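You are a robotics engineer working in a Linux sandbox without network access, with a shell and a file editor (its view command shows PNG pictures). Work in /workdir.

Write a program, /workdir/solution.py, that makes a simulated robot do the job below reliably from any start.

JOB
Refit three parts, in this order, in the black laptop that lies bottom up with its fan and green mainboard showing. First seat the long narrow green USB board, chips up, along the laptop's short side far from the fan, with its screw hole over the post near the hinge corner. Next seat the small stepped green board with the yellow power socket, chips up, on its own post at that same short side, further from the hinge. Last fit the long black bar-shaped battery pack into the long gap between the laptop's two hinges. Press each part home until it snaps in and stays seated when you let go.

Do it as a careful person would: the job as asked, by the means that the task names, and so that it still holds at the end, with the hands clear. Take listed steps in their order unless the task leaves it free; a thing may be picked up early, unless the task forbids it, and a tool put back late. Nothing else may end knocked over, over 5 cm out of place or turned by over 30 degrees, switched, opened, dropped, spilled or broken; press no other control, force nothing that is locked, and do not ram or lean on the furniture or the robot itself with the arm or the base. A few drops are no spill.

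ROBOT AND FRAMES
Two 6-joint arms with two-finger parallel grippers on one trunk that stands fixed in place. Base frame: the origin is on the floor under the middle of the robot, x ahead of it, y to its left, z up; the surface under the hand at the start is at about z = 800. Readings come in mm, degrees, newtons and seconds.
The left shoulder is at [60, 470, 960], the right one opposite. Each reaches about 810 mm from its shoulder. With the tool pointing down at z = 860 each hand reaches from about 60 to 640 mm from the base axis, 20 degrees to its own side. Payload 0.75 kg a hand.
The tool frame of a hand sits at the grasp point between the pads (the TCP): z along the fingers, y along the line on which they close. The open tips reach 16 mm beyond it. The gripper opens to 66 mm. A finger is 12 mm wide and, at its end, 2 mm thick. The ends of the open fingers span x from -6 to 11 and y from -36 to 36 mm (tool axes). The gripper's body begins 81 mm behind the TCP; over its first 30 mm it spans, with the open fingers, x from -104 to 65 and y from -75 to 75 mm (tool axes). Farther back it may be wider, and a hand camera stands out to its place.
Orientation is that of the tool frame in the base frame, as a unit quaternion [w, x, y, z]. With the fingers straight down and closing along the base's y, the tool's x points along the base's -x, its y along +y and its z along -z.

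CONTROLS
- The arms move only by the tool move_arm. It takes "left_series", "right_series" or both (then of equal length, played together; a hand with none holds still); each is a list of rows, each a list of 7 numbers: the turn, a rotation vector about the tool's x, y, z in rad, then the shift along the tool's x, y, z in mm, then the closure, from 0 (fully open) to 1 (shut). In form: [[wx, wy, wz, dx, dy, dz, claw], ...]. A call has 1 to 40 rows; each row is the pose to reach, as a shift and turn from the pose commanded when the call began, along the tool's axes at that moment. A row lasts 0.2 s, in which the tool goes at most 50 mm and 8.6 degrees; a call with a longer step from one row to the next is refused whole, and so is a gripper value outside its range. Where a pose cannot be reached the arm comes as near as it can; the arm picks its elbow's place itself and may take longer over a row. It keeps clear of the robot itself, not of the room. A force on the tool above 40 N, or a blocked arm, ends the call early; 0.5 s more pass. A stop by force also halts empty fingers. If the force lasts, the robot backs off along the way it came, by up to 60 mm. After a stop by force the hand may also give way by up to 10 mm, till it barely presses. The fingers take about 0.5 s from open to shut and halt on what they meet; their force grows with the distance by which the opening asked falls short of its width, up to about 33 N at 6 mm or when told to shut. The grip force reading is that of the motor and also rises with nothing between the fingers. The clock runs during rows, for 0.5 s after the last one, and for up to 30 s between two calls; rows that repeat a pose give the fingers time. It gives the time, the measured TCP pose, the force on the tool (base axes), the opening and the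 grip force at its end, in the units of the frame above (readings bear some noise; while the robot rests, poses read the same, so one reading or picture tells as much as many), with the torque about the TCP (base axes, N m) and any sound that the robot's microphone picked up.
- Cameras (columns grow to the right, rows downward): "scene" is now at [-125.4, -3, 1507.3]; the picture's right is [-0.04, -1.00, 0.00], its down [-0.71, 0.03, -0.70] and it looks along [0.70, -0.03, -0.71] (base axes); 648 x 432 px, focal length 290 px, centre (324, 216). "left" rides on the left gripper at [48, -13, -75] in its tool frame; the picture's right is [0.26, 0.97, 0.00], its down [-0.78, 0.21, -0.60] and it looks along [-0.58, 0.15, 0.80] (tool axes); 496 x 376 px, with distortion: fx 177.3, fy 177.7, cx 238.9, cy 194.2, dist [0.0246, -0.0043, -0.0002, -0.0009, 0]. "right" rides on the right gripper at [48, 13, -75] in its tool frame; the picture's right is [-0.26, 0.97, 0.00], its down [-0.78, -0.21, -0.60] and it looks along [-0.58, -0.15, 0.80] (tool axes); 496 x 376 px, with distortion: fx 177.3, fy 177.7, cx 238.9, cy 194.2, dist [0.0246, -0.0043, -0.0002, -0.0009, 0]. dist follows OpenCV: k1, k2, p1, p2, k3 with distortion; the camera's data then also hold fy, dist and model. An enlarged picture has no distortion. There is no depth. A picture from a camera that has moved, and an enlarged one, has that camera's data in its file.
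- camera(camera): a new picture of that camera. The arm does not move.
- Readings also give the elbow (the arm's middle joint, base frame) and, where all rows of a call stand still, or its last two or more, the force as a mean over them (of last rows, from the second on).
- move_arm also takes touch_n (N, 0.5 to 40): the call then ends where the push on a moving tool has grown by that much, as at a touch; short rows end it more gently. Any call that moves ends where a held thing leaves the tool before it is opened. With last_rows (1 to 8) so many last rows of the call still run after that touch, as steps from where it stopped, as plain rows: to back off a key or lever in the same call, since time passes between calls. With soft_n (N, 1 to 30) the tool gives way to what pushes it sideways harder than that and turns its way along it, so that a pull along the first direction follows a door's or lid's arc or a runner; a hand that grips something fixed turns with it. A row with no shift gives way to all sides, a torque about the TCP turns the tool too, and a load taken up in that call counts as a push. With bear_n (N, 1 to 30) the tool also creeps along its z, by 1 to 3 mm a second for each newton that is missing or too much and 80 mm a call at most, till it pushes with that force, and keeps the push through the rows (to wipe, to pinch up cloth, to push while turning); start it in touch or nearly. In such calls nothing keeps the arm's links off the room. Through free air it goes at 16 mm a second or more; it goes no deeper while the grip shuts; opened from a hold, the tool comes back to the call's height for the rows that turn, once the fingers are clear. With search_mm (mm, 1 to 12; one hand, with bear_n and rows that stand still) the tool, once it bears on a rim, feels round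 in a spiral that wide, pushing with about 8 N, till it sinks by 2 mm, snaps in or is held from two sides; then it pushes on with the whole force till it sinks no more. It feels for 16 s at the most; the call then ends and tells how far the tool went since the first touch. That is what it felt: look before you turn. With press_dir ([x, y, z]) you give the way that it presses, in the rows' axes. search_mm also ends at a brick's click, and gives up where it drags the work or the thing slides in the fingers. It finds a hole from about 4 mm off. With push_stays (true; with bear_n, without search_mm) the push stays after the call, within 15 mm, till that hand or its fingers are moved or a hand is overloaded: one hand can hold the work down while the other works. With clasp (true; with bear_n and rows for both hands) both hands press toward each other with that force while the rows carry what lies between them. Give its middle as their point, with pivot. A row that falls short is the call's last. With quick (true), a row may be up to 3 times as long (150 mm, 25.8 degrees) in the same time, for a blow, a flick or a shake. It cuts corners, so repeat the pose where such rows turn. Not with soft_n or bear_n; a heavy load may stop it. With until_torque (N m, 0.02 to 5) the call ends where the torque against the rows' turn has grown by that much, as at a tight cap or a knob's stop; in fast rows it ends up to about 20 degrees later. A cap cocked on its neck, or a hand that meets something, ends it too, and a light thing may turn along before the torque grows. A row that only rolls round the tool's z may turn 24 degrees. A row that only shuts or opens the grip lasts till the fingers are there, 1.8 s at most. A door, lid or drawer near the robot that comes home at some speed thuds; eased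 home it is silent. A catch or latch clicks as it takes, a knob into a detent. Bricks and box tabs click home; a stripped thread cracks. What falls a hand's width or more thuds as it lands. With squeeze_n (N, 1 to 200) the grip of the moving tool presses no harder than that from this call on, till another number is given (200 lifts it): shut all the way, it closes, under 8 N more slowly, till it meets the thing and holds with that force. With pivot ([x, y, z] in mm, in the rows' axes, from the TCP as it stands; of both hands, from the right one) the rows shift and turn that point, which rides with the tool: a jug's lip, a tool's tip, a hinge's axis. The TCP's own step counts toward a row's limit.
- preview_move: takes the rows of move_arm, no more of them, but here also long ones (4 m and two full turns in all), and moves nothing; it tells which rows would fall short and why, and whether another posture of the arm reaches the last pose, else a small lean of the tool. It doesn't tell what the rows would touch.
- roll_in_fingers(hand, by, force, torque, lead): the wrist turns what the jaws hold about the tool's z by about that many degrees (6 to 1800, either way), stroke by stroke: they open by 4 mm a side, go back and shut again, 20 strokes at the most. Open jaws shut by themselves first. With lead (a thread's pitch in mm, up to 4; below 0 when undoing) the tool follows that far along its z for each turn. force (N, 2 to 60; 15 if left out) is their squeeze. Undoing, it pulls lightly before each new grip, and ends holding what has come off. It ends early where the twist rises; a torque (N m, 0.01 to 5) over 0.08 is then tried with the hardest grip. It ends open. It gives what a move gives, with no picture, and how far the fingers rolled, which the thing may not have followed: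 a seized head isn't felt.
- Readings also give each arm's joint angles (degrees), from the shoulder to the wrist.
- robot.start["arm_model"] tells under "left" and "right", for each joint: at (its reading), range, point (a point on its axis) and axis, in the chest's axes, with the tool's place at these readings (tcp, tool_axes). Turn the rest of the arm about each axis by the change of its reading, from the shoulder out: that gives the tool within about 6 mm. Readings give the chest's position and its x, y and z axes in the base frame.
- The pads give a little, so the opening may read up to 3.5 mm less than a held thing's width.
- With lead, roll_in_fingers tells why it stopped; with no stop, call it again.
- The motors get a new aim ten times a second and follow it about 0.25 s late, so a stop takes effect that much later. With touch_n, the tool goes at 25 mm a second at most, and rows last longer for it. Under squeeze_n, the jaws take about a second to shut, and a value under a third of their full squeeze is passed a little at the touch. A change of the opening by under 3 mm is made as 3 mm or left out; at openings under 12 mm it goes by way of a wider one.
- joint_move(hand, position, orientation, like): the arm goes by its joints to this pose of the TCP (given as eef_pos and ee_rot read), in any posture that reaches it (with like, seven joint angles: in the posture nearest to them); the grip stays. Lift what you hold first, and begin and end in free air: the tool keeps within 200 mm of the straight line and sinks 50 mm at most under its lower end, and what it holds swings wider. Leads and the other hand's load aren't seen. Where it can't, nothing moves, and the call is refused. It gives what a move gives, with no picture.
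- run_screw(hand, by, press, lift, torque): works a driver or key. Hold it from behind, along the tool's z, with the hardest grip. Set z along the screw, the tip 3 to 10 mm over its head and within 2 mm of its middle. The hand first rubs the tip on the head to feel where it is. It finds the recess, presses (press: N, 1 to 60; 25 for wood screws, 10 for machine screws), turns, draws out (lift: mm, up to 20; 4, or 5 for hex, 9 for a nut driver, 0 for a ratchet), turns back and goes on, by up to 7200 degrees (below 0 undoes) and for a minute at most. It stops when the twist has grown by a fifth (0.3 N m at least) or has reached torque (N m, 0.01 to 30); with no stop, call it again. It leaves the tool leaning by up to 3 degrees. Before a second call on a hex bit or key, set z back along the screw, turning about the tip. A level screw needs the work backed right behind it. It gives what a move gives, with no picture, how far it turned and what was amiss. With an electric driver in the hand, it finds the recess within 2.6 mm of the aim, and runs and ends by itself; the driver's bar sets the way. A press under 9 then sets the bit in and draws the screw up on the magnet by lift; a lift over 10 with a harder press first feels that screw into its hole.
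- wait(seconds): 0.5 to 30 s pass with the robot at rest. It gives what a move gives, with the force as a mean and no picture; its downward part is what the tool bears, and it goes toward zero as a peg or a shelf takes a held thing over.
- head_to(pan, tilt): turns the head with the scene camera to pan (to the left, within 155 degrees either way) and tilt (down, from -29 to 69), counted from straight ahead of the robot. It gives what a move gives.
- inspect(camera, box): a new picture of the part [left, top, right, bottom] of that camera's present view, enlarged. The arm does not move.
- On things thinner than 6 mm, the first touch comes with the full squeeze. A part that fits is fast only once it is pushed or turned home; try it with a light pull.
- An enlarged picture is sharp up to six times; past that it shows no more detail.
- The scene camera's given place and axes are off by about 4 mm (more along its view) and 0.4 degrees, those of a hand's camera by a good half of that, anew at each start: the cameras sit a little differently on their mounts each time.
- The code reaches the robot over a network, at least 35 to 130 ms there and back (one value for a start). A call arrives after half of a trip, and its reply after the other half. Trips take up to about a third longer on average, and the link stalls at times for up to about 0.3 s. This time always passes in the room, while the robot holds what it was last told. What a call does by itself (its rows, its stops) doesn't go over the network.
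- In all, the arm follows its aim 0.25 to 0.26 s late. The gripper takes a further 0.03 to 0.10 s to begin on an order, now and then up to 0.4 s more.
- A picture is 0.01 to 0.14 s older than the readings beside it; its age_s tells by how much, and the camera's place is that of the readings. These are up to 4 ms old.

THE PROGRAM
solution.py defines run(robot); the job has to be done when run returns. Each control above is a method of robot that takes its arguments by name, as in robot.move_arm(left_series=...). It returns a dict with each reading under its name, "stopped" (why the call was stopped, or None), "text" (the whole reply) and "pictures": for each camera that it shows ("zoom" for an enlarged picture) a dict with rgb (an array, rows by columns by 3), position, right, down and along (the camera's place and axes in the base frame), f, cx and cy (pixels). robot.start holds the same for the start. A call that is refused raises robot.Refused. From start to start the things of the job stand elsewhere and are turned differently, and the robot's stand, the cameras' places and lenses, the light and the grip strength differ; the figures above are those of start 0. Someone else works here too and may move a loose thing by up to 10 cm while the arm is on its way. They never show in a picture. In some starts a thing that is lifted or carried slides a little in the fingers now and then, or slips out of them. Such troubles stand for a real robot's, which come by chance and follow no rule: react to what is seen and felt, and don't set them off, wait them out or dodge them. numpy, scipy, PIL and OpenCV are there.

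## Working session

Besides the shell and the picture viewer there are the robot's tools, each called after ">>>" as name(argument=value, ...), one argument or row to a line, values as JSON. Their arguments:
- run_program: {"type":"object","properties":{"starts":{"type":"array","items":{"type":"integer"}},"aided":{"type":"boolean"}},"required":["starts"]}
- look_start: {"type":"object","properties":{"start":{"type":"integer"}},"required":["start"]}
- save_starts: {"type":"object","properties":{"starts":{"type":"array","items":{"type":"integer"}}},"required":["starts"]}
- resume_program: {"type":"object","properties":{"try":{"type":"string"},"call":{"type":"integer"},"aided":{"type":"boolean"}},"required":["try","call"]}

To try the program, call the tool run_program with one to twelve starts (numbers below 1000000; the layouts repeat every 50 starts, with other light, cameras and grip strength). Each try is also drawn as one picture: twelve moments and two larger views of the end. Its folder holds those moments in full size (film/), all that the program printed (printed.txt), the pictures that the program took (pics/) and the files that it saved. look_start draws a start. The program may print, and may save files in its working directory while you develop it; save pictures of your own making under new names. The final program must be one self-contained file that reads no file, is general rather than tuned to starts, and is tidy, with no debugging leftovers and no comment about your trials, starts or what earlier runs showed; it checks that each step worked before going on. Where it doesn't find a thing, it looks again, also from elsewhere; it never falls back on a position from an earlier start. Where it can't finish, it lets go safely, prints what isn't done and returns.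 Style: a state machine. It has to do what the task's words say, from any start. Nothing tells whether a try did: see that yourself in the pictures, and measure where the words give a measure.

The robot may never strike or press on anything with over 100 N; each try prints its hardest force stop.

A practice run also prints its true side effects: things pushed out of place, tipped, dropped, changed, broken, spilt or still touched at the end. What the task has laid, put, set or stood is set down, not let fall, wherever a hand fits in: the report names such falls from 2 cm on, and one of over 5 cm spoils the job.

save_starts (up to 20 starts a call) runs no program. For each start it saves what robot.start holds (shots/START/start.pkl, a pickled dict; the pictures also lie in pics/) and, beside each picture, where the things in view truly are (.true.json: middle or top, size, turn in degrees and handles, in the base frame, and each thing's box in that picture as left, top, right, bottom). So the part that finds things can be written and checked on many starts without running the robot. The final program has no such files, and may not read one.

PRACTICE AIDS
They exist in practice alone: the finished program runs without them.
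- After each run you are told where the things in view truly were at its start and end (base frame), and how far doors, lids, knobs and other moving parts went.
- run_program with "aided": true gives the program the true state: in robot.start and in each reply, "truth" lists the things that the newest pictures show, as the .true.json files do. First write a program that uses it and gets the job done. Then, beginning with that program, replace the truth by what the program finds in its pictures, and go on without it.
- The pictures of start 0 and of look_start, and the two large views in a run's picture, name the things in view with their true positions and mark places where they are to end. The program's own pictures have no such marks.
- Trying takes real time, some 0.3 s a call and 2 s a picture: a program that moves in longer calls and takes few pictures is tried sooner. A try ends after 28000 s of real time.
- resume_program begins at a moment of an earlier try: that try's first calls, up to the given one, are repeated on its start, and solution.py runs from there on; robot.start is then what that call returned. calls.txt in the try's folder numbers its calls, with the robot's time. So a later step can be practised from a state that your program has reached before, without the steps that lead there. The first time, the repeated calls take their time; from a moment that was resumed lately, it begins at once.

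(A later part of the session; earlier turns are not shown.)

```bash
cd /workdir/runs/003_start0; ls . pics; cat calls.txt | cut -c1-200; head -c 5000 printed.txt
```

```text
.:
calls.txt
film
film.png
pics
printed.txt
solution.py

pics:
000_left.json
000_left.png
000_right.json
000_right.png
000_scene.json
000_scene.png
004_scene.json
004_scene.png
005_zoom.json
005_zoom.png
006_zoom.json
006_zoom.png
007_zoom.json
007_zoom.png
008_zoom.json
008_zoom.png
010_right.json
010_right.png
011_zoom.json
011_zoom.png
014_right.json
014_right.png
015_zoom.json
015_zoom.png
017_right.json
017_right.png
018_zoom.json
018_zoom.png
020_right.json
020_right.png
021_zoom.json
021_zoom.png
025_left.json
025_left.png
026_zoom.json
026_zoom.png
028_left.json
028_left.png
029_zoom.json
029_zoom.png
1 3.4 s move_arm
2 5.6 s move_arm
3 5.6 s camera
4 5.7 s inspect
5 5.8 s inspect
6 5.9 s inspect
7 5.9 s inspect
8 8.7 s move_arm
9 8.8 s camera
10 8.9 s inspect
11 10.6 s move_arm
12 10.7 s camera
13 10.8 s inspect
14 13.2 s move_arm
15 13.2 s camera
16 13.3 s inspect
17 14.6 s move_arm
18 14.6 s camera
19 14.7 s inspect
20 18.7 s move_arm
21 21.9 s move_arm
22 22.0 s camera
23 22.1 s inspect
24 23.5 s move_arm
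25 23.5 s camera
26 23.6 s inspect
[{'name': 'opened laptop', 'centre': [495.0, 77.0, 814.0], 'size': [340.0, 236.0, 14.0], 'yaw': -91.0, 'tilt': 0, 'foot_top_z': [807.0, 821.0]}, {'name': 'usb board', 'centre': [460.0, -199.0, 803.0], 'size': [34.0, 110.0, 6.0], 'yaw': -90.0, 'tilt': 0, 'foot_top_z': [800.0, 806.0]}, {'name': 'laptop battery pack', 'centre': [333.0, 100.0, 809.0], 'size': [226.0, 35.0, 18.0], 'yaw': -90.0, 'tilt': 0, 'foot_top_z': [800.0, 818.0]}, {'name': 'power jack board', 'centre': [578.0, -192.0, 803.0], 'size': [28.0, 43.0, 7.0], 'yaw': -90.0, 'tilt': 0, 'foot_top_z': [800.0, 807.0]}, {'name': 'cooling fan', 'centre': [464.0, 189.0, 814.0], 'moves': 'turns', 'axis': [0.0, 0.0, 1.0], 'pivot': [464.0, 189.0, 814.0], 'now': -0.0, 'shut_open': [0.0, 360.0]}, {'name': 'laptop lid', 'centre': [504.0, 77.0, 803.0], 'handles': [[613.0, 74.0, 803.0]], 'moves': 'turns', 'axis': [0.02, 1.0, 0.0], 'pivot': [384.0, 79.0, 806.0], 'now': -0.0, 'shut_open': [0.0, 135.0]}, {'name': 'wireless card', 'centre': [662.0, -348.0, 801.0], 'size': [27.0, 30.0, 3.0], 'yaw': -78.0, 'tilt': 0, 'foot_top_z': [800.0, 803.0]}, {'name': 'clock battery', 'centre': [550.0, 240.0, 819.0], 'size': [29.0, 21.0, 4.0], 'yaw': -91.0, 'tilt': 0, 'foot_top_z': [817.0, 821.0]}]
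left cmd [ 300.  420. 1000.] err [-2.2 -1.6 -1.3] rot [-0.6  0.7  0.3] F [11.7, -4.4, 3.6] w 66.0 None []
t: 3.4
left_eef_pos: [297.8, 418.4, 998.7]
left_ee_rot: [-0.006, -0.003, 1.0, -0.005]
left_wrist_force: [11.7, -4.4, 3.6]
left_mean force: [11.15, -3.24, 4.21]
left_moment: [0.16, 0.41, 0.06]
left_grip_width: 66.0
left_grip_force: 0.1
left_joint angles: [11.6, -20.2, 0.0, 122.4, 0.8, 78.4, 11.6]
left_elbow: [13.1, 480.0, 1261.9]
right_eef_pos: [359.4, -213.8, 996.1]
right_ee_rot: [-0.003, 0.0, 1.0, -0.003]
right_wrist_force: [2.2, 2.7, 2.9]
right_mean force: [3.56, 2.98, 2.62]
right_moment: [-0.27, 0.21, 0.02]
right_grip_width: 66.0
right_grip_force: 0.1
right_joint angles: [40.5, 8.0, 0.0, 92.2, 0.0, 80.4, 40.5]
right_elbow: [136.0, -405.1, 1248.7]
left joints allow a turn about the tool's z of: [180.0, -160.0]
chest position: [0.1, -0.0, 960.1]
chest axes: [[1.0, 0.0, 0.0], [0.0, 1.0, 0.0], [0.0, 0.0, 1.0]]
head pan, tilt: [-2.1, 45.6]
right cmd [ 300. -380. 1000.] err [2.3 2.5 0. ] rot [ 0.2  0.3 -0.1] F [12.2, 6.3, 2.9] w 66.0 None []
taken
4.00 times; it has an f, cx and cy of its own
{'position': array([-125.4,   -3. , 1507.3]), 'right': array([-0.0371, -0.9993,  0.    ]), 'down': array([-0.7143,  0.0265, -0.6993]), 'along': array([ 0.6988, -0.026 , -0.7148]), 'f': 1161.6, 'cx': 456.0, 'cy': 164.0, 'age_s': 0.039} (432, 648, 3)
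6.00 times; it has an f, cx and cy of its own
{'position': array([-125.4,   -3. , 1507.3]), 'right': array([-0.0371, -0.9993,  0.    ]), 'down': array([-0.7143,  0.0265, -0.6993]), 'along': array([ 0.6988, -0.0259, -0.7148]), 'f': 1742.4, 'cx': 318.0, 'cy': 144.0, 'age_s': 0.052} (432, 648, 3)
6.00 times; it has an f, cx and cy of its own
{'position': array([-125.4,   -3. , 1507.3]), 'right': array([-0.0371, -0.9993,  0.    ]), 'down': array([-0.7143,  0.0265, -0.6993]), 'along': array([ 0.6988, -0.0259, -0.7148]), 'f': 1742.4, 'cx': 12.0, 'cy': 174.0, 'age_s': 0.022} (432, 648, 3)
6.00 times; it has an f, cx and cy of its own
{'position': array([-125.4,   -3. , 1507.3]), 'right': array([-0.0371, -0.9993,  0.    ]), 'down': array([-0.7143,  0.0265, -0.6993]), 'along': array([ 0.6988, -0.0259, -0.7148]), 'f': 1742.4, 'cx': 582.0, 'cy': -132.0, 'age_s': 0.025} (432, 648, 3)
right cmd [ 450. -199.  893.] err [-0.4 -1.9  2.4] rot [0.3 0.  0. ] F [-16.2, -13.0, -1.7] w 66.0 None []
{'position': array([ 401.8, -188.5,  971.4]), 'right': array([0.2556, 0.9668, 0.0057]), 'down': array([ 0.7761, -0.2086,  0.595 ]), 'along': array([ 0.5764, -0.1476, -0.8037]), 'f': 445.1, 'cx': 238.7, 'cy': 323.7, 'age_s': 0.039} (375, 496, 3)
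right cmd [ 568. -192.  893.] err [-0.6  3.3  4.1] rot [ 0.3  0.1 -0.1] F [-33.1, -17.0, -4.7] w 66.0 None []
{'position': array([ 519.6, -176.1,  973.2]), 'right': array([0.2562, 0.9666, 0.0032]), 'down': array([ 0.7774, -0.208 ,  0.5936]), 'along': array([ 0.5745, -0.1496, -0.8047]), 'f': 445.3, 'cx': 250.9, 'cy': 321.3, 'age_s': 0.022} (375, 496, 3)
right cmd [430. -65. 904.] err [ -0.5  -0.9 -20.2] rot [-1.5  1.4  0. ] F [18.5, 20.4, -1.7] w 66.0 None []
{'position': array([383.7, -51. , 960.2]), 'right': array([ 0.2547,  0.9665, -0.0322]), 'down': array([ 0.791 , -0.1891,  0.5818]), 'along': array([ 0.5562, -0.1737, -0.8127]), 'f': 445.2, 'cx': 232.6, 'cy': 298.0, 'age_s': 0.038} (375, 496, 3)
right cmd [530. -65. 904.] err [-45.4   2.2   2.6] rot [ 0.1 -0.1 -0.1] F [-8.0, -7.7, 0.9] w 66.0 None []
{'position': array([436.6, -49.9, 982.2]), 'right': array([0.2567, 0.9665, 0.002 ]), 'down': array([ 0.7751, -0.2071,  0.597 ]), 'along': array([ 0.5774, -0.1517, -0.8023]), 'f': 446.6, 'cx': 222.5, 'cy': 227.6, 'age_s': 0.049} (375, 496, 3)
right cmd [ 300. -380. 1000.] err [-43.7   1.   -2.3] rot [ 0.3  0.  -0.1] F [11.0, 6.6, 2.9] w 66.0 
```

View /workdir/runs/003_start0/film.png

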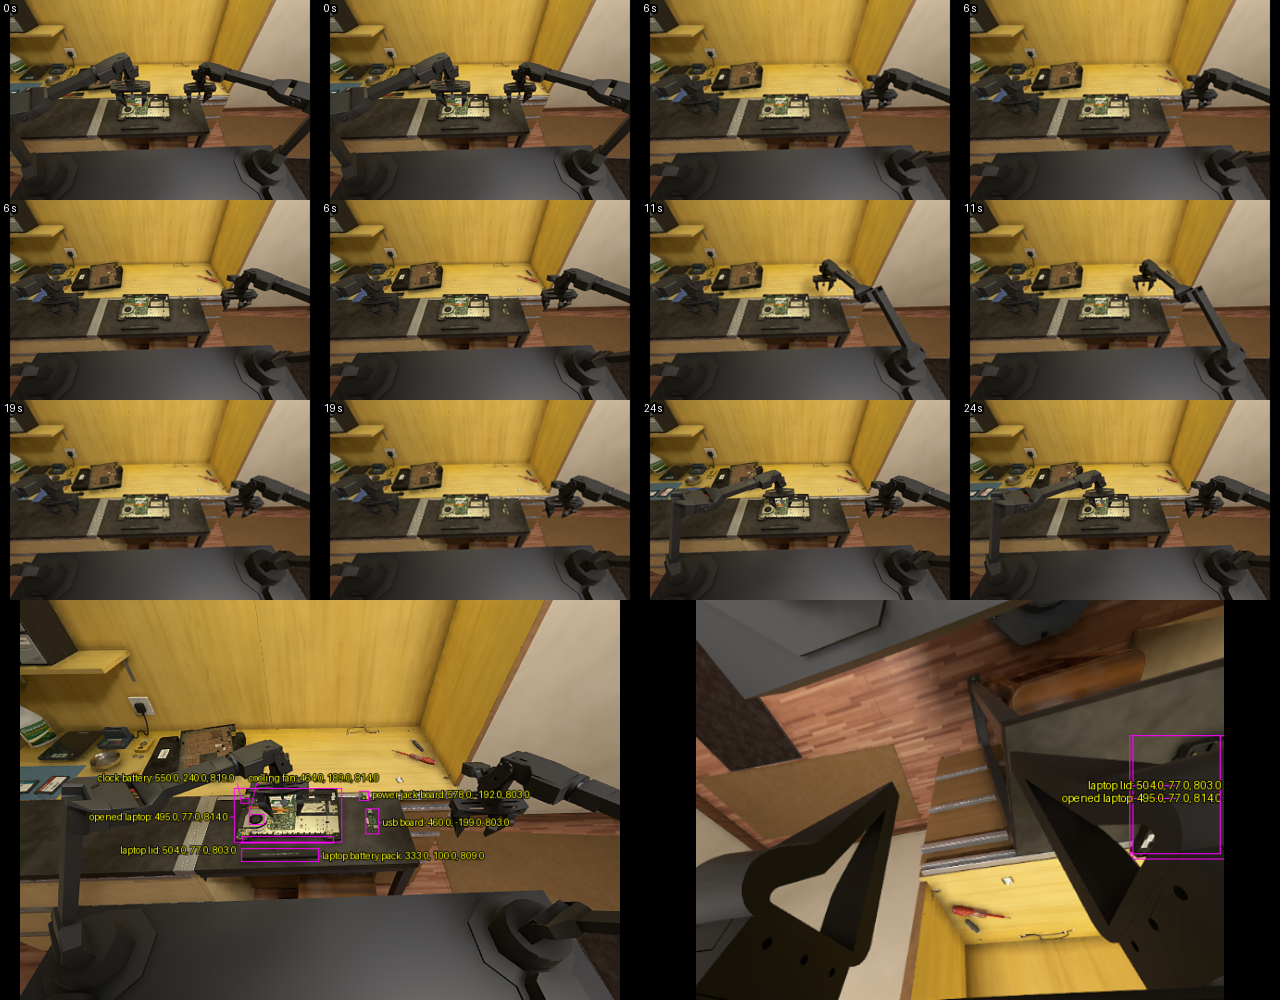

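```bash
cd /workdir; cat > dev/mont.py <<'E'
import sys
from PIL import Image, ImageDraw
def mont(files,out,cols=2,scale=1.0):
    ims=[Image.open(f).convert('RGB') if isinstance(f,str) else Image.fromarray(f) for f in files]
    ims=[i.resize((int(i.width*scale),int(i.height*scale)),Image.LANCZOS) for i in ims]
    w=max(i.width for i in ims);h=max(i.height for i in ims)
    W=Image.new('RGB',(w*cols,h*((len(ims)+cols-1)//cols)))
    for k,i in enumerate(ims):
        W.paste(i,((k%cols)*w,(k//cols)*h))
        if isinstance(files[k],str): ImageDraw.Draw(W).text(((k%cols)*w+3,(k//cols)*h+3),'/'.join(files[k].split('/')[-3:]),fill=(255,0,255))
    W.save(out)
if __name__=='__main__':
    mont(sys.argv[3:],'/workdir/pics/m.png',int(sys.argv[1]),float(sys.argv[2]))
E
python3 dev/mont.py 2 1.4 runs/003_start0/pics/00[5678]_zoom.png; cp pics/m.png pics/m1.png; python3 dev/mont.py 2 1.7 runs/003_start0/pics/0{11,15,18,21}_zoom.png
```

```text
(no output)
```

View /workdir/pics/m1.png

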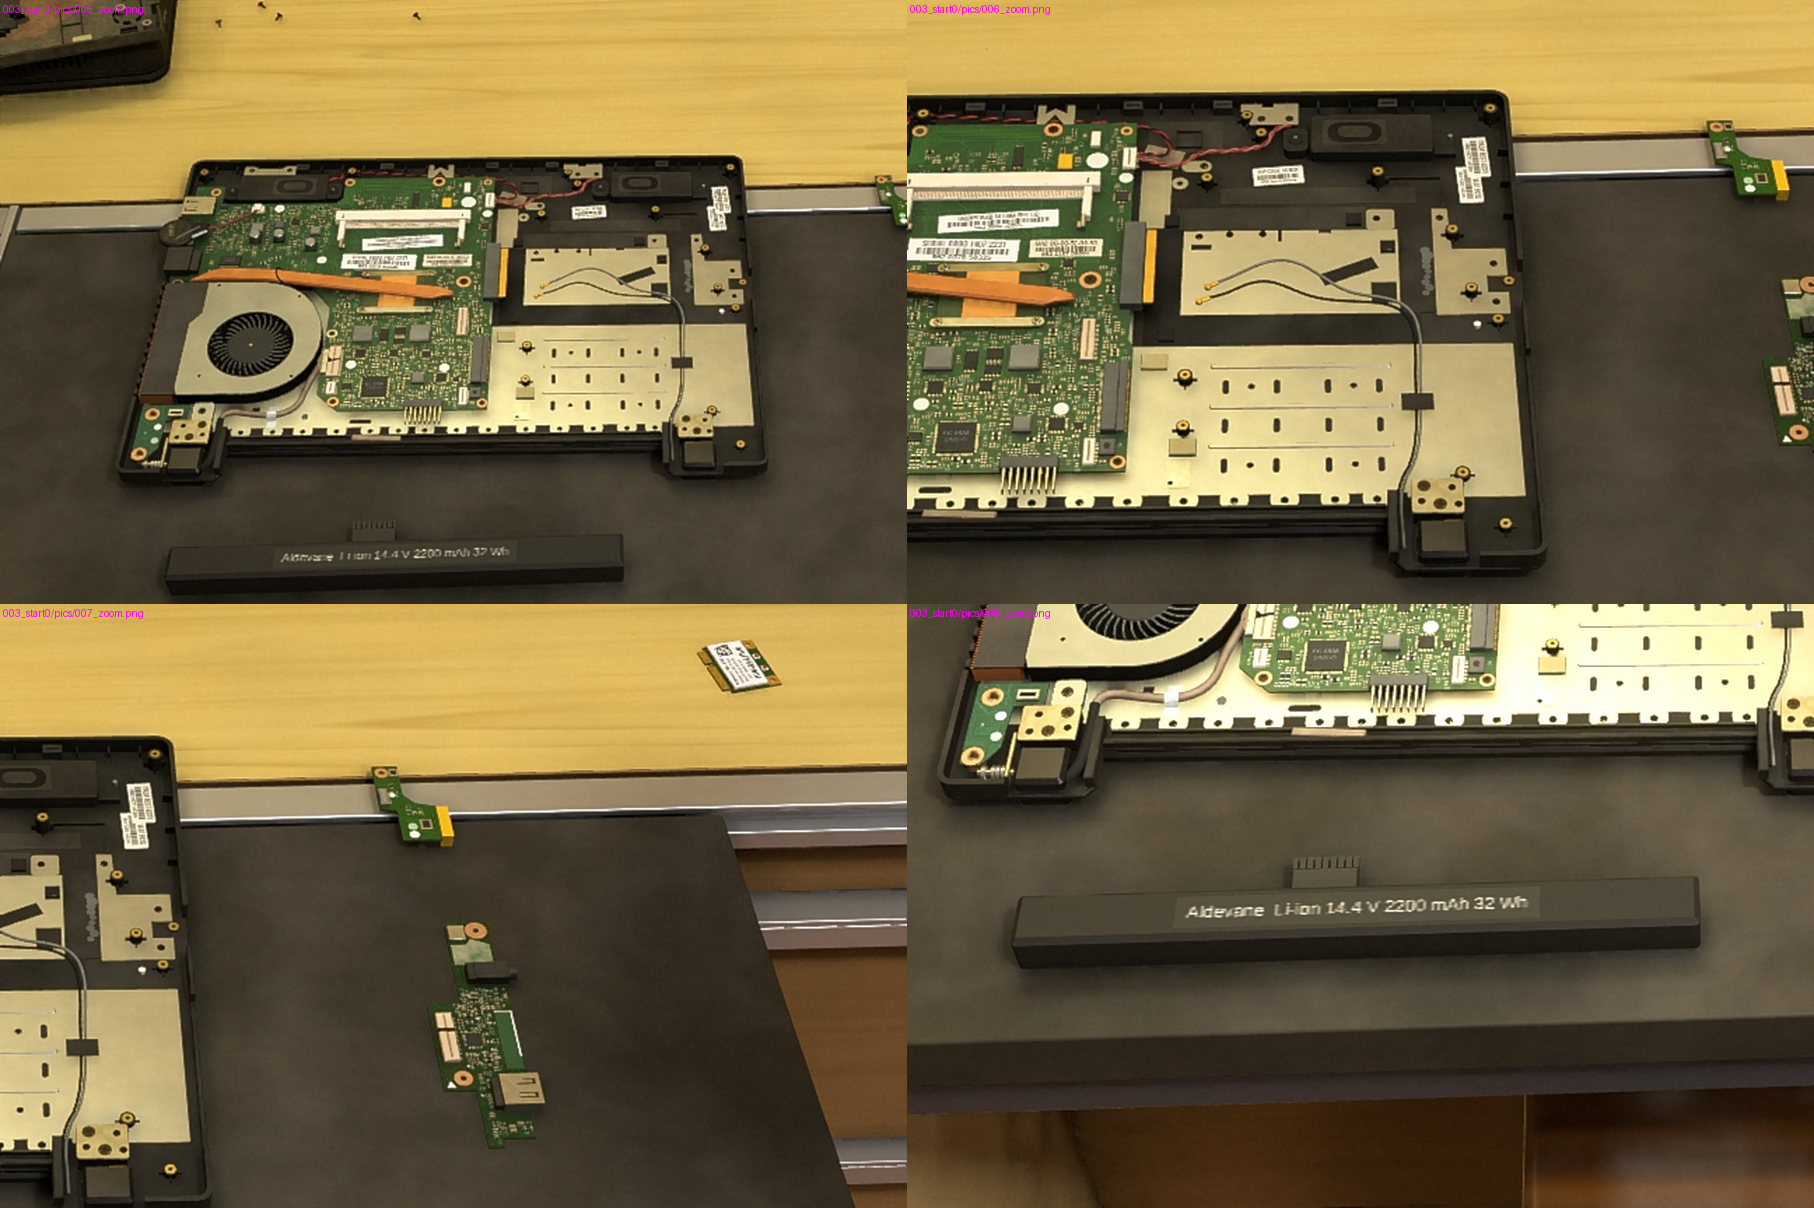

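View /workdir/pics/m.png

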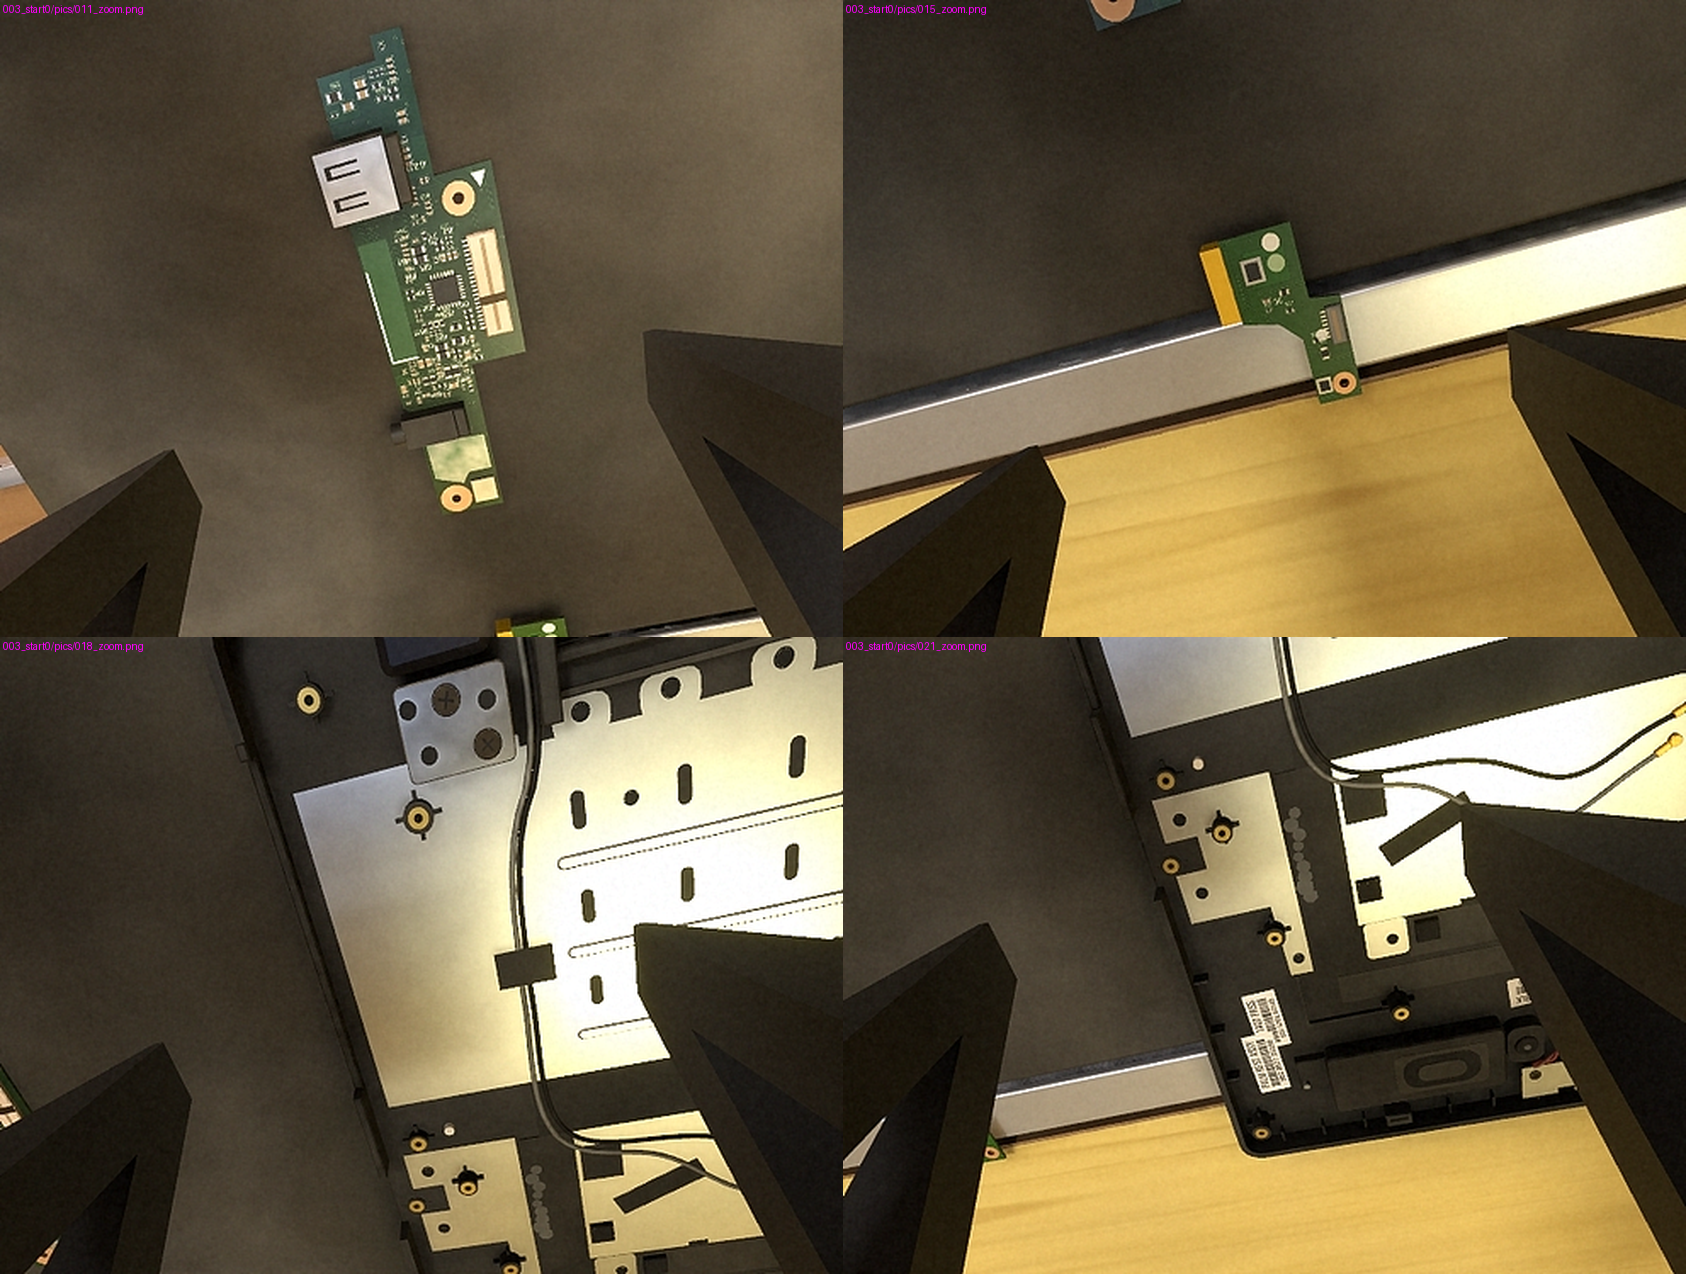

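```bash
cd /workdir; cat > dev/kin.py <<'E'
import numpy as np
from scipy.spatial.transform import Rotation as Rot
J6=[0,1,3,4,5,6]
def rv(w): return Rot.from_rotvec(w).as_matrix()
def vr(R): return Rot.from_matrix(R).as_rotvec()
def T_(R,p):
    T=np.eye(4);T[:3,:3]=R;T[:3,3]=p;return T
def q2R(q): return Rot.from_quat([q[1],q[2],q[3],q[0]]).as_matrix()
class Kin:
    def __init__(s,start,h):
        m=start['arm_model'][h]
        s.q0=np.radians(m['at'])[J6]; s.rng=np.radians(m['range'])[J6]
        s.pt=np.array(m['point'])[J6]+[0,0,960]; s.ax=np.array(m['axis'])[J6]; s.ax/=np.linalg.norm(s.ax,axis=1)[:,None]
        s.T0=T_(Rot.from_matrix(np.array(m['tool_axes']).T).as_matrix(),np.array(m['tcp'])+[0,0,960])
    def fk(s,q,jac=False):
        T=np.eye(4);P=[];A=[]
        for p,a,d in zip(s.pt,s.ax,q-s.q0):
            P.append(T[:3,:3]@p+T[:3,3]);A.append(T[:3,:3]@a)
            R=rv(a*d);T=T@T_(R,p-R@p)
        T=T@s.T0
        if not jac: return T
        A=np.array(A);return T,np.vstack([np.cross(A,T[:3,3]-np.array(P)).T,A.T])
    def ik(s,T,q,n=40):
        q=q.copy();W=np.array([1,1,1,200,200,200.])
        for i in range(n):
            X,J=s.fk(q,True)
            e=np.r_[T[:3,3]-X[:3,3],vr(T[:3,:3]@X[:3,:3].T)]*W;J=J*W[:,None]
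            if np.abs(e).max()<1e-3:break
            d=np.linalg.solve(J.T@J+np.eye(6)*(1+.5*e@e*0.1),J.T@e)
            q=np.clip(q+d,s.rng[:,0],s.rng[:,1])
        return q,np.linalg.norm(e)
E
cat > dev/t1.py <<'E'
import pickle,sys; sys.path.insert(0,'dev')
from kin import *
d=pickle.load(open('shots/0/start.pkl','rb'))
for h in ['left','right']:
    k=Kin(d,h)
    for s in range(1,8):
        e=pickle.load(open(f'shots/{s}/start.pkl','rb'))
        T=k.fk(np.radians(e['arm_model'][h]['at'])[J6])
        print(h,(T[:3,3]-e[h+'_eef_pos']).round(2),np.degrees(vr(T[:3,:3]@q2R(e[h+'_ee_rot']).T)).round(2), e[h+'_eef_pos'])
    print(np.round(k.fk(np.zeros(6)),3))
import json
for s in range(20):
    th={}
    for c in ['scene','left','right']:
        for t in json.load(open(f'shots/{s}/pics/000_{c}.true.json'))['things']: th[t['name']]=t
    L=th['opened laptop'];a=np.radians(L['yaw']+90);R=np.array([[np.cos(a),-np.sin(a)],[np.sin(a),np.cos(a)]])
    o=f'{s:2d} yaw {L["yaw"]+90:4.0f} '
    for n,p in [('usbseat',R@[-40,-152]+L['centre'][:2]),('jackseat',R@[45,-155]+L['centre'][:2]),('bay',R@[-105,0]+L['centre'][:2]),('jack',np.array(th['power jack board']['centre'][:2])),('bat',np.array(th['laptop battery pack']['centre'][:2]))]:
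        r=p-[60,-470];l=p-[60,470]
        o+=f'| {n} R {np.hypot(*r):.0f}@{np.degrees(np.arctan2(r[1],r[0])):.0f} L {np.hypot(*l):.0f}@{np.degrees(np.arctan2(l[1],l[0])):.0f} '
    print(o)
E
python3 dev/t1.py
```

```text
left [0.2  0.35 0.3 ] [0.01 0.03 0.01] [376.8, 181.0, 1006.8]
left [0.08 0.13 0.1 ] [0.05 0.1  0.06] [376.6, 182.7, 1012.6]
left [0.06 0.24 0.11] [0.07 0.05 0.05] [312.5, 166.8, 1063.6]
left [-0.2  -0.   -0.06] [ 0.02 -0.    0.  ] [329.9, 712.6, 995.4]
left [ 0.1  -0.01 -0.09] [0.02 0.03 0.04] [331.5, 125.5, 1036.7]
left [ 0.27  0.32 -0.04] [ 0.01 -0.03  0.  ] [316.4, 158.7, 1048.8]
left [ 0.07 -0.04  0.01] [-0.01  0.03  0.05] [313.6, 165.1, 1067.6]
[[ 1.000000e+00  1.000000e-03 -1.000000e-03  1.194370e+02]
 [-1.000000e-03  1.000000e+00 -0.000000e+00  4.700780e+02]
 [ 1.000000e-03  0.000000e+00  1.000000e+00  1.759637e+03]
 [ 0.000000e+00  0.000000e+00  0.000000e+00  1.000000e+00]]
right [-0.02  0.22 -0.02] [-0.02  0.06  0.03] [335.3, -113.6, 1010.3]
right [-0.06  0.03  0.18] [-0.07 -0.01  0.01] [328.8, -130.9, 1023.0]
right [ 0.12  0.09 -0.03] [ 0.03 -0.06  0.02] [276.9, -85.8, 1072.1]
right [-0.05  0.22  0.17] [-0.06 -0.05 -0.05] [267.7, -112.1, 1071.3]
right [-0.11  0.06 -0.26] [ 0.02 -0.03 -0.02] [322.3, -147.4, 1049.0]
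right [-0.18  0.16 -0.07] [-0.   -0.05  0.06] [275.1, -92.4, 1081.3]
right [0.14 0.02 0.16] [ 0.   -0.02 -0.  ] [315.0, -160.3, 1075.6]
[[ 1.000000e+00 -1.000000e-03 -1.000000e-03  1.194360e+02]
 [ 1.000000e-03  1.000000e+00 -0.000000e+00 -4.699620e+02]
 [ 1.000000e-03  0.000000e+00  1.000000e+00  1.759822e+03]
 [ 0.000000e+00  0.000000e+00  0.000000e+00  1.000000e+00]]
 0 yaw   -1 | usbseat R 557@45 L 671@-54 | jackseat R 617@39 L 727@-49 | bay R 640@59 L 512@-50 | jack R 588@28 L 841@-52 | bat R 632@64 L 460@-54 
 1 yaw    3 | usbseat R 570@48 L 638@-54 | jackseat R 630@43 L 691@-48 | bay R 651@62 L 476@-50 | jack R 602@39 L 731@-50 | bat R 706@72 L 350@-50 
 2 yaw   -3 | usbseat R 612@47 L 642@-50 | jackseat R 668@42 L 705@-45 | bay R 703@59 L 490@-43 | jack R 614@32 L 802@-50 | bat R 677@66 L 421@-50 
 3 yaw   -3 | usbseat R 670@51 L 600@-45 | jackseat R 722@45 L 668@-40 | bay R 767@61 L 456@-36 | jack R 641@36 L 764@-47 | bat R 723@68 L 384@-45 
 4 yaw   12 | usbseat R 666@37 L 757@-45 | jackseat R 743@34 L 808@-40 | bay R 691@51 L 595@-43 | jack R 656@30 L 835@-47 | bat R 699@62 L 455@-45 
 5 yaw  -11 | usbseat R 521@50 L 633@-58 | jackseat R 565@43 L 696@-53 | bay R 637@62 L 480@-52 | jack R 572@35 L 771@-53 | bat R 659@70 L 390@-55 
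 6 yaw   12 | usbseat R 630@44 L 672@-48 | jackseat R 702@40 L 721@-42 | bay R 677@58 L 509@-46 | jack R 641@36 L 764@-47 | bat R 723@68 L 384@-45 
 7 yaw   -3 | usbseat R 582@46 L 661@-52 | jackseat R 639@40 L 721@-47 | bay R 671@59 L 505@-46 | jack R 613@32 L 802@-50 | bat R 677@66 L 421@-50 
 8 yaw   10 | usbseat R 636@38 L 742@-48 | jackseat R 711@35 L 793@-42 | bay R 671@52 L 580@-45 | jack R 632@26 L 872@-49 | bat R 655@60 L 491@-49 
 9 yaw  -10 | usbseat R 617@44 L 676@-49 | jackseat R 668@38 L 746@-45 | bay R 716@56 L 536@-41 | jack R 656@30 L 835@-47 | bat R 699@62 L 455@-45 
10 yaw   15 | usbseat R 639@44 L 678@-47 | jackseat R 713@40 L 724@-41 | bay R 676@58 L 513@-46 | jack R 642@36 L 765@-47 | bat R 723@68 L 384@-45 
11 yaw   20 | usbseat R 663@32 L 810@-46 | jackseat R 746@31 L 851@-41 | bay R 653@47 L 645@-46 | jack R 633@26 L 873@-49 | bat R 655@60 L 491@-49 
12 yaw    8 | usbseat R 656@40 L 717@-46 | jackseat R 728@37 L 772@-41 | bay R 702@54 L 557@-42 | jack R 656@30 L 835@-47 | bat R 699@62 L 455@-45 
13 yaw    0 | usbseat R 626@49 L 623@-49 | jackseat R 683@43 L 684@-44 | bay R 714@61 L 469@-42 | jack R 614@32 L 802@-50 | bat R 677@66 L 421@-50 
14 yaw   20 | usbseat R 672@36 L 773@-45 | jackseat R 753@34 L 815@-40 | bay R 671@50 L 608@-45 | jack R 657@30 L 836@-47 | bat R 699@62 L 455@-45 
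15 yaw   -1 | usbseat R 573@47 L 648@-53 | jackseat R 630@41 L 706@-48 | bay R 660@60 L 490@-48 | jack R 614@32 L 802@-50 | bat R 677@66 L 421@-50 
16 yaw    2 | usbseat R 653@47 L 640@-46 | jackseat R 714@42 L 702@-41 | bay R 731@59 L 487@-40 | jack R 682@34 L 799@-45 | bat R 744@64 L 421@-40 
17 yaw   -8 | usbseat R 572@50 L 625@-54 | jackseat R 619@43 L 689@-49 | bay R 679@61 L 475@-46 | jack R 572@35 L 771@-53 | bat R 659@70 L 390@-55 
18 yaw   -6 | usbseat R 643@48 L 634@-47 | jackseat R 694@42 L 702@-43 | bay R 741@59 L 491@-39 | jack R 682@34 L 799@-45 | bat R 744@64 L 421@-40 
19 yaw   11 | usbseat R 607@48 L 640@-50 | jackseat R 676@43 L 688@-44 | bay R 665@62 L 476@-48 | jack R 602@39 L 731@-50 | bat R 706@72 L 350@-50 
```

```bash
cd /workdir; cat dev/kin.py > dev/lib1.py; cat >> dev/lib1.py <<'E'
import time,pickle,json
def down(yaw_deg, lean=0, az=None):
    """tool down, turned by yaw, tip leaning toward azimuth az"""
    R=rv([0,0,np.radians(yaw_deg)])@np.diag([-1.,1,-1])
    a=np.radians(yaw_deg if az is None else az)
    return rv(np.radians(lean)*np.array([np.sin(a),-np.cos(a),0]))@R
CAM={'left':np.array([48,-13,-75.]),'right':np.array([48,13,-75.])}
class A:
    def __init__(s,robot,model=None):
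        s.r=robot; s.last=robot.start
        s.kin={h:Kin(model or robot.start,h) for h in('left','right')}
        s.cmd={h:s.read(h) for h in('left','right')}
        s.claw={'left':0.,'right':0.}
        s.camT={}
        for h in s.kin:
            p=(model or robot.start)['pictures'][h]
            m=(model or robot.start)
            s.camT[h]=np.linalg.inv(T_(q2R(m[h+'_ee_rot']),m[h+'_eef_pos']))@T_(np.array([p['right'],p['down'],p['along']]).T,p['position'])
        s.f={h:(model or robot.start)['pictures'][h] for h in s.kin}
    def q(s,h): return np.radians(s.last[h+'_joint angles'])[J6]
    def read(s,h): return T_(q2R(s.last[h+'_ee_rot']),s.last[h+'_eef_pos'])
    def ok(s,h,T):
        q,e=s.kin[h].ik(T,s.q(h)); return e<.5 and q[2]>np.radians(22)
    def go(s,h,T,claw=None,step=30,hold=2,quiet=False,**kw):
        T0=s.cmd[h]
        if claw is not None: s.claw[h]=claw
        D=np.linalg.inv(T0)@T; d=D[:3,3]; w=vr(D[:3,:3])
        n=int(max(1,np.ceil(np.linalg.norm(d)/step),np.ceil(np.degrees(np.linalg.norm(w))/7)))
        rows=[list(w*k/n)+list(d*k/n)+[s.claw[h]] for k in range(1,n+1)]
        rows+=[rows[-1]]*hold
        s.last=s.r.move_arm(**{h+'_series':[[float(x) for x in r] for r in rows]},**kw)
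        s.cmd[h]=T.copy(); M=s.read(h)
        if not quiet: print(h,'cmd',T[:3,3].round(1),'err',(M[:3,3]-T[:3,3]).round(1),'rot',np.degrees(vr(M[:3,:3]@T[:3,:3].T)).round(1),'F',s.last[h+'_wrist_force'],'w',s.last[h+'_grip_width'],s.last['stopped'],s.last.get('sound',''))
        return s.last
    def zoom(s,h,P,k):
        C=s.read(h)@s.camT[h]; d=C[:3,:3].T@(np.array(P)-C[:3,3]); f=s.f[h]
        u,v=f['cx']+f['f']*d[0]/d[2],f['cy']+f['f']*d[1]/d[2]
        W,H=496,376; w=W/k/2; hh=H/k/2
        u=np.clip(u,w,W-w); v=np.clip(v,hh,H-hh)
        return s.r.inspect(camera=h,box=[int(u-w),int(v-hh),int(u+w),int(v+hh)])['pictures']['zoom']
def proj(pic,P):
    d=np.array(P,float)-pic['position']
    z=d@pic['along']
    return np.array([pic['cx']+pic['f']*(d@pic['right'])/z,pic['cy']+pic['f']*(d@pic['down'])/z])
def szoom(robot,pic,P,k):
    H,W=pic['rgb'].shape[:2]
    u,v=proj(pic,P); w=W/k/2; h=H/k/2
    u=np.clip(u,w,W-w); v=np.clip(v,h,H-h)
    return robot.inspect(camera='scene',box=[int(u-w),int(v-h),int(u+w),int(v+h)])['pictures']['zoom']
E
cat dev/lib1.py > solution.py; cat >> solution.py <<'E'
def run(robot):
    a=A(robot); log=[]
    T={t['name']:t for t in robot.start['truth']}
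    L=T['opened laptop']; TL=T_(rv([0,0,np.radians(L['yaw']+90)]),[L['centre'][0],L['centre'][1],800])
    lp=lambda x,y,z: (TL@[x,y,z,1])[:3]
    park={'left':T_(down(0),[300,420,1000]),'right':T_(down(0),[300,-380,1000])}
    for h in park:a.go(h,park[h])
    pic=robot.camera(camera='scene')['pictures']['scene']
    u=np.array(T['usb board']['centre']);j=np.array(T['power jack board']['centre']);b=np.array(T['laptop battery pack']['centre'])
    for P,k in [(lp(0,0,14),4),(lp(0,-100,14),6),(lp(0,100,14),6),((u+j)/2,6),(b,6)]:
        log.append(dict(h='scene',pic=szoom(robot,pic,P,k)))
    def view(h,P,yaw,lean,az,d,k):
        R=down(yaw,lean,az); ray=np.array([-.17,-.13*np.sign(CAM[h][1]),1]);ray/=np.linalg.norm(ray)
        X=T_(R,P-d*R@ray-R@CAM[h])
        pts=np.array([[0,36,16],[0,-36,16],[65,75,-81],[65,-75,-81],[-104,75,-81],[-104,-75,-81]])@R.T+X[:3,3]
        X[2,3]+=max(0,845-pts[:,2].min())
        if not a.ok(h,X): print('skip',P,yaw,lean,az); return
        a.go(h,X,step=20)
        log.append(dict(h=h,pic=a.zoom(h,P,k),read=a.read(h),cmd=X,q=a.q(h),F=a.last[h+'_wrist_force'],M=a.last[h+'_moment']))
    O=[(0,0,0),(0,25,0),(45,25,45),(90,25,90),(90,0,0),(-45,20,-45),(-45,25,60),(0,-22,0)]
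    for yaw,lean,az in O:
        for P,d,k in [(j,125,3.5),(u,145,2.4),(lp(-70,-145,12),135,2.4),(lp(-10,-145,12),150,2),(lp(50,-148,12),135,2.6)]:
            view('right',P,yaw,lean,az,d,k)
    view('right',u,0,0,0,250,2)
    a.go('right',park['right'])
    for yaw,lean,az in [(0,0,0),(0,30,0),(-60,25,-60),(-90,0,0),(45,25,45),(0,-22,0)]:
        for P,d,k in [(lp(-105,105,12),140,2),(lp(-90,0,12),150,2),(lp(-105,-100,12),150,2),(b+[0,0,0],200,1.5)]:
            view('left',P,yaw,lean,az,d,k)
    view('left',lp(0,80,12),0,0,0,220,2)
    pickle.dump(log,open('log.pkl','wb'))
E
```

```text
(no output)
```

>>> run_program(
  starts=[5],
  aided=true,
)

```text
start 5: the program ran to its end; ended at 159 s after 129 calls; force stops 0; side effects: none; picture: runs/004_start5/film.png
truly, at the start (base frame, mm): opened laptop middle [461.0, 73.0, 814.0], turned -101.0 degrees; laptop battery pack middle [283.0, 150.0, 809.0], turned -90.0 degrees; usb board middle [410.0, -149.0, 803.0], turned -90.0 degrees; cooling fan middle [449.0, 189.0, 814.0], turned to -0.0 degrees (shut 0.0, open 360.0); laptop lid middle [469.0, 71.0, 803.0], turned to -0.0 degrees (shut 0.0, open 135.0); power jack board middle [529.0, -142.0, 803.0], turned -90.0 degrees; clock battery middle [543.0, 224.0, 819.0], turned -101.0 degrees; wireless card middle [612.0, -298.0, 801.0], turned -78.0 degrees
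truly, at the end (base frame, mm): opened laptop middle [461.0, 73.0, 814.0], turned -101.0 degrees; cooling fan middle [449.0, 189.0, 814.0], turned to -0.0 degrees (shut 0.0, open 360.0); clock battery lead middle [549.0, 195.0, 818.0]; clock battery plug middle [559.0, 181.0, 816.0], turned -101.0 degrees; laptop lid middle [469.0, 71.0, 803.0], turned to -0.0 degrees (shut 0.0, open 135.0); clock battery middle [543.0, 224.0, 819.0], turned -101.0 degrees; black aerial plug middle [460.0, 26.0, 811.0], turned -76.0 degrees; grey aerial plug middle [467.0, 21.0, 811.0], turned -69.0 degrees; black aerial lead middle [442.0, -24.0, 811.0]; grey aerial lead middle [447.0, -28.0, 811.0]; laptop battery pack middle [283.0, 150.0, 809.0], turned -90.0 degrees; usb board middle [410.0, -149.0, 803.0], turned -90.0 degrees; power jack board middle [529.0, -142.0, 803.0], turned -90.0 degrees; wireless card middle [612.0, -298.0, 801.0], turned -78.0 degrees
truly, parts that move: cooling fan turns from 0 (shut) to 360 (open) degrees: -0 at the start, -0 to -0 on the way, -0 at the end; laptop lid turns from 0 (shut) to 135 (open) degrees: -0 at the start, -0 to -0 on the way, -0 at the end; right top drawer slides from 0 (shut) to 340 (open) mm: 0 at the start, 0 to 0 on the way, 0 at the end
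0.3 -0.1] F [-12.8, 11.7, -1.3] w 66.0 None 
left cmd [395.7  84.1 883.7] err [-0.3  2.3  2.8] rot [-0.3  0.   0. ] F [-14.5, 16.7, -2.6] w 66.0 None 
left cmd [361.9 -11.2 883.7] err [1.9 1.5 3. ] rot [-0.1 -0.1 -0.1] F [-16.7, 27.0, -3.7] w 66.0 None 
left cmd [297.8 137.6 929.6] err [-1.9 -1.1 -7.5] rot [0.8 0.5 0.2] F [10.0, -15.1, -0.5] w 66.0 None 
left cmd [368.4 191.3 878. ] err [-0.7 -3.3  0.1] rot [ 0.2 -0.   0.1] F [5.8, -10.5, -0.4] w 66.0 None 
left cmd [356.8  84.1 885.6] err [-0.4  2.2  2.9] rot [-0.3 -0.2  0.2] F [-5.8, 15.2, -0.2] w 66.0 None 
left cmd [323.  -11.2 885.6] err [2.9 1.2 3.8] rot [-0.1 -0.3  0.2] F [-7.0, 21.6, -0.9] w 66.0 None 
left cmd [235.5 137.6 920.8] err [ 1.7 -0.6 -5.5] rot [ 0.9 -0.1  0.3] F [4.5, -15.8, -1.8] w 66.0 None 
left cmd [371.9 197.  878.6] err [-3.  -0.7  2. ] rot [-0.4 -0.  -0.1] F [-11.4, 7.0, 1.0] w 66.0 None 
left cmd [362.7  95.3 886.7] err [-0.5  2.4  1.3] rot [-0.1 -0.  -0.1] F [-9.3, 12.1, -1.7] w 66.0 None 
left cmd [328.9  -0.  886.7] err [-0.9  3.   2.5] rot [ 0.1 -0.1 -0.1] F [-9.0, 16.3, -1.0] w 66.0 None 
left cmd [253.4 176.3 924.5] err [ 2.  -1.8 -4.1] rot [ 0.3  0.  -0. ] F [6.9, -13.2, -2.4] w 66.0 None 
left cmd [373.2 171.4 873.9] err [-2.   1.1  2.1] rot [-0.5  0.2  0.3] F [-12.3, 11.5, -1.0] w 66.0 None 
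left cmd [366.6  67.1 883.7] err [-0.1  1.9  3.3] rot [-0.3 -0.   0.2] F [-12.8, 17.4, -1.7] w 66.0 None 
left cmd [332.8 -28.2 883.7] err [0.4 2.6 1.9] rot [-0.2 -0.   0.2] F [-15.5, 27.8, -3.8] w 66.0 None 
left cmd [270.6 135.2 929.6] err [ 0.2 -1.7 -6.5] rot [0.8 0.5 0.2] F [8.6, -15.7, -0.6] w 66.0 None 
left cmd [378.7 190.1 878.6] err [-2.4 -0.7  2.6] rot [-0.3  0.  -0.3] F [-9.0, 13.0, -1.1] w 66.0 None 
left cmd [370.3  79.2 886.7] err [-0.2  2.8  3.6] rot [ 0.1 -0.2 -0.1] F [-9.9, 19.2, -1.3] w 66.0 None 
left cmd [336.5 -16.1 886.7] err [1.9 0.9 4.1] rot [ 0.1 -0.2  0.2] F [-11.9, 32.5, -2.8] w 66.0 None 
left cmd [265.2 114.6 924.5] err [ 1.7  0.2 -7.5] rot [ 1.3  0.1 -0. ] F [7.2, -17.7, -0.8] w 66.0 None 
left cmd [424.1 191.3 860.1] err [-1.5 -1.1  2.1] rot [-0.3 -0.3  0.1] F [-19.2, 11.7, -1.4] w 66.0 None 
left cmd [420.9  84.1 869.8] err [2.  0.4 2.4] rot [-0.2 -0.2  0. ] F [-26.4, 23.8, -2.6] w 66.0 None 
skip [338.8482462   -5.12777383 812.        ] 0 -22 0
left cmd [341.8 137.6 915.3] err [ 1.1 -0.1 -9.7] rot [1.  1.  0.3] F [17.4, -14.7, -1.4] w 66.0 None 
left cmd [487.7 136.6 952.1] err [-3.  -1.5  2.8] rot [-0.3  0.6  0.2] F [-21.8, 15.7, -4.9] w 66.0 None
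```

```bash
cd /workdir; ls runs/004_start5 ; ls runs/004_start5/pics/*zoom.png | wc -l; grep -c skip runs/004_start5/printed.txt; python3 dev/mont.py 8 0.48 $(ls runs/004_start5/pics/*zoom.png | tail -n +6)
```

```text
calls.txt
film
film.png
log.pkl
pics
printed.txt
solution.py
65
6
```

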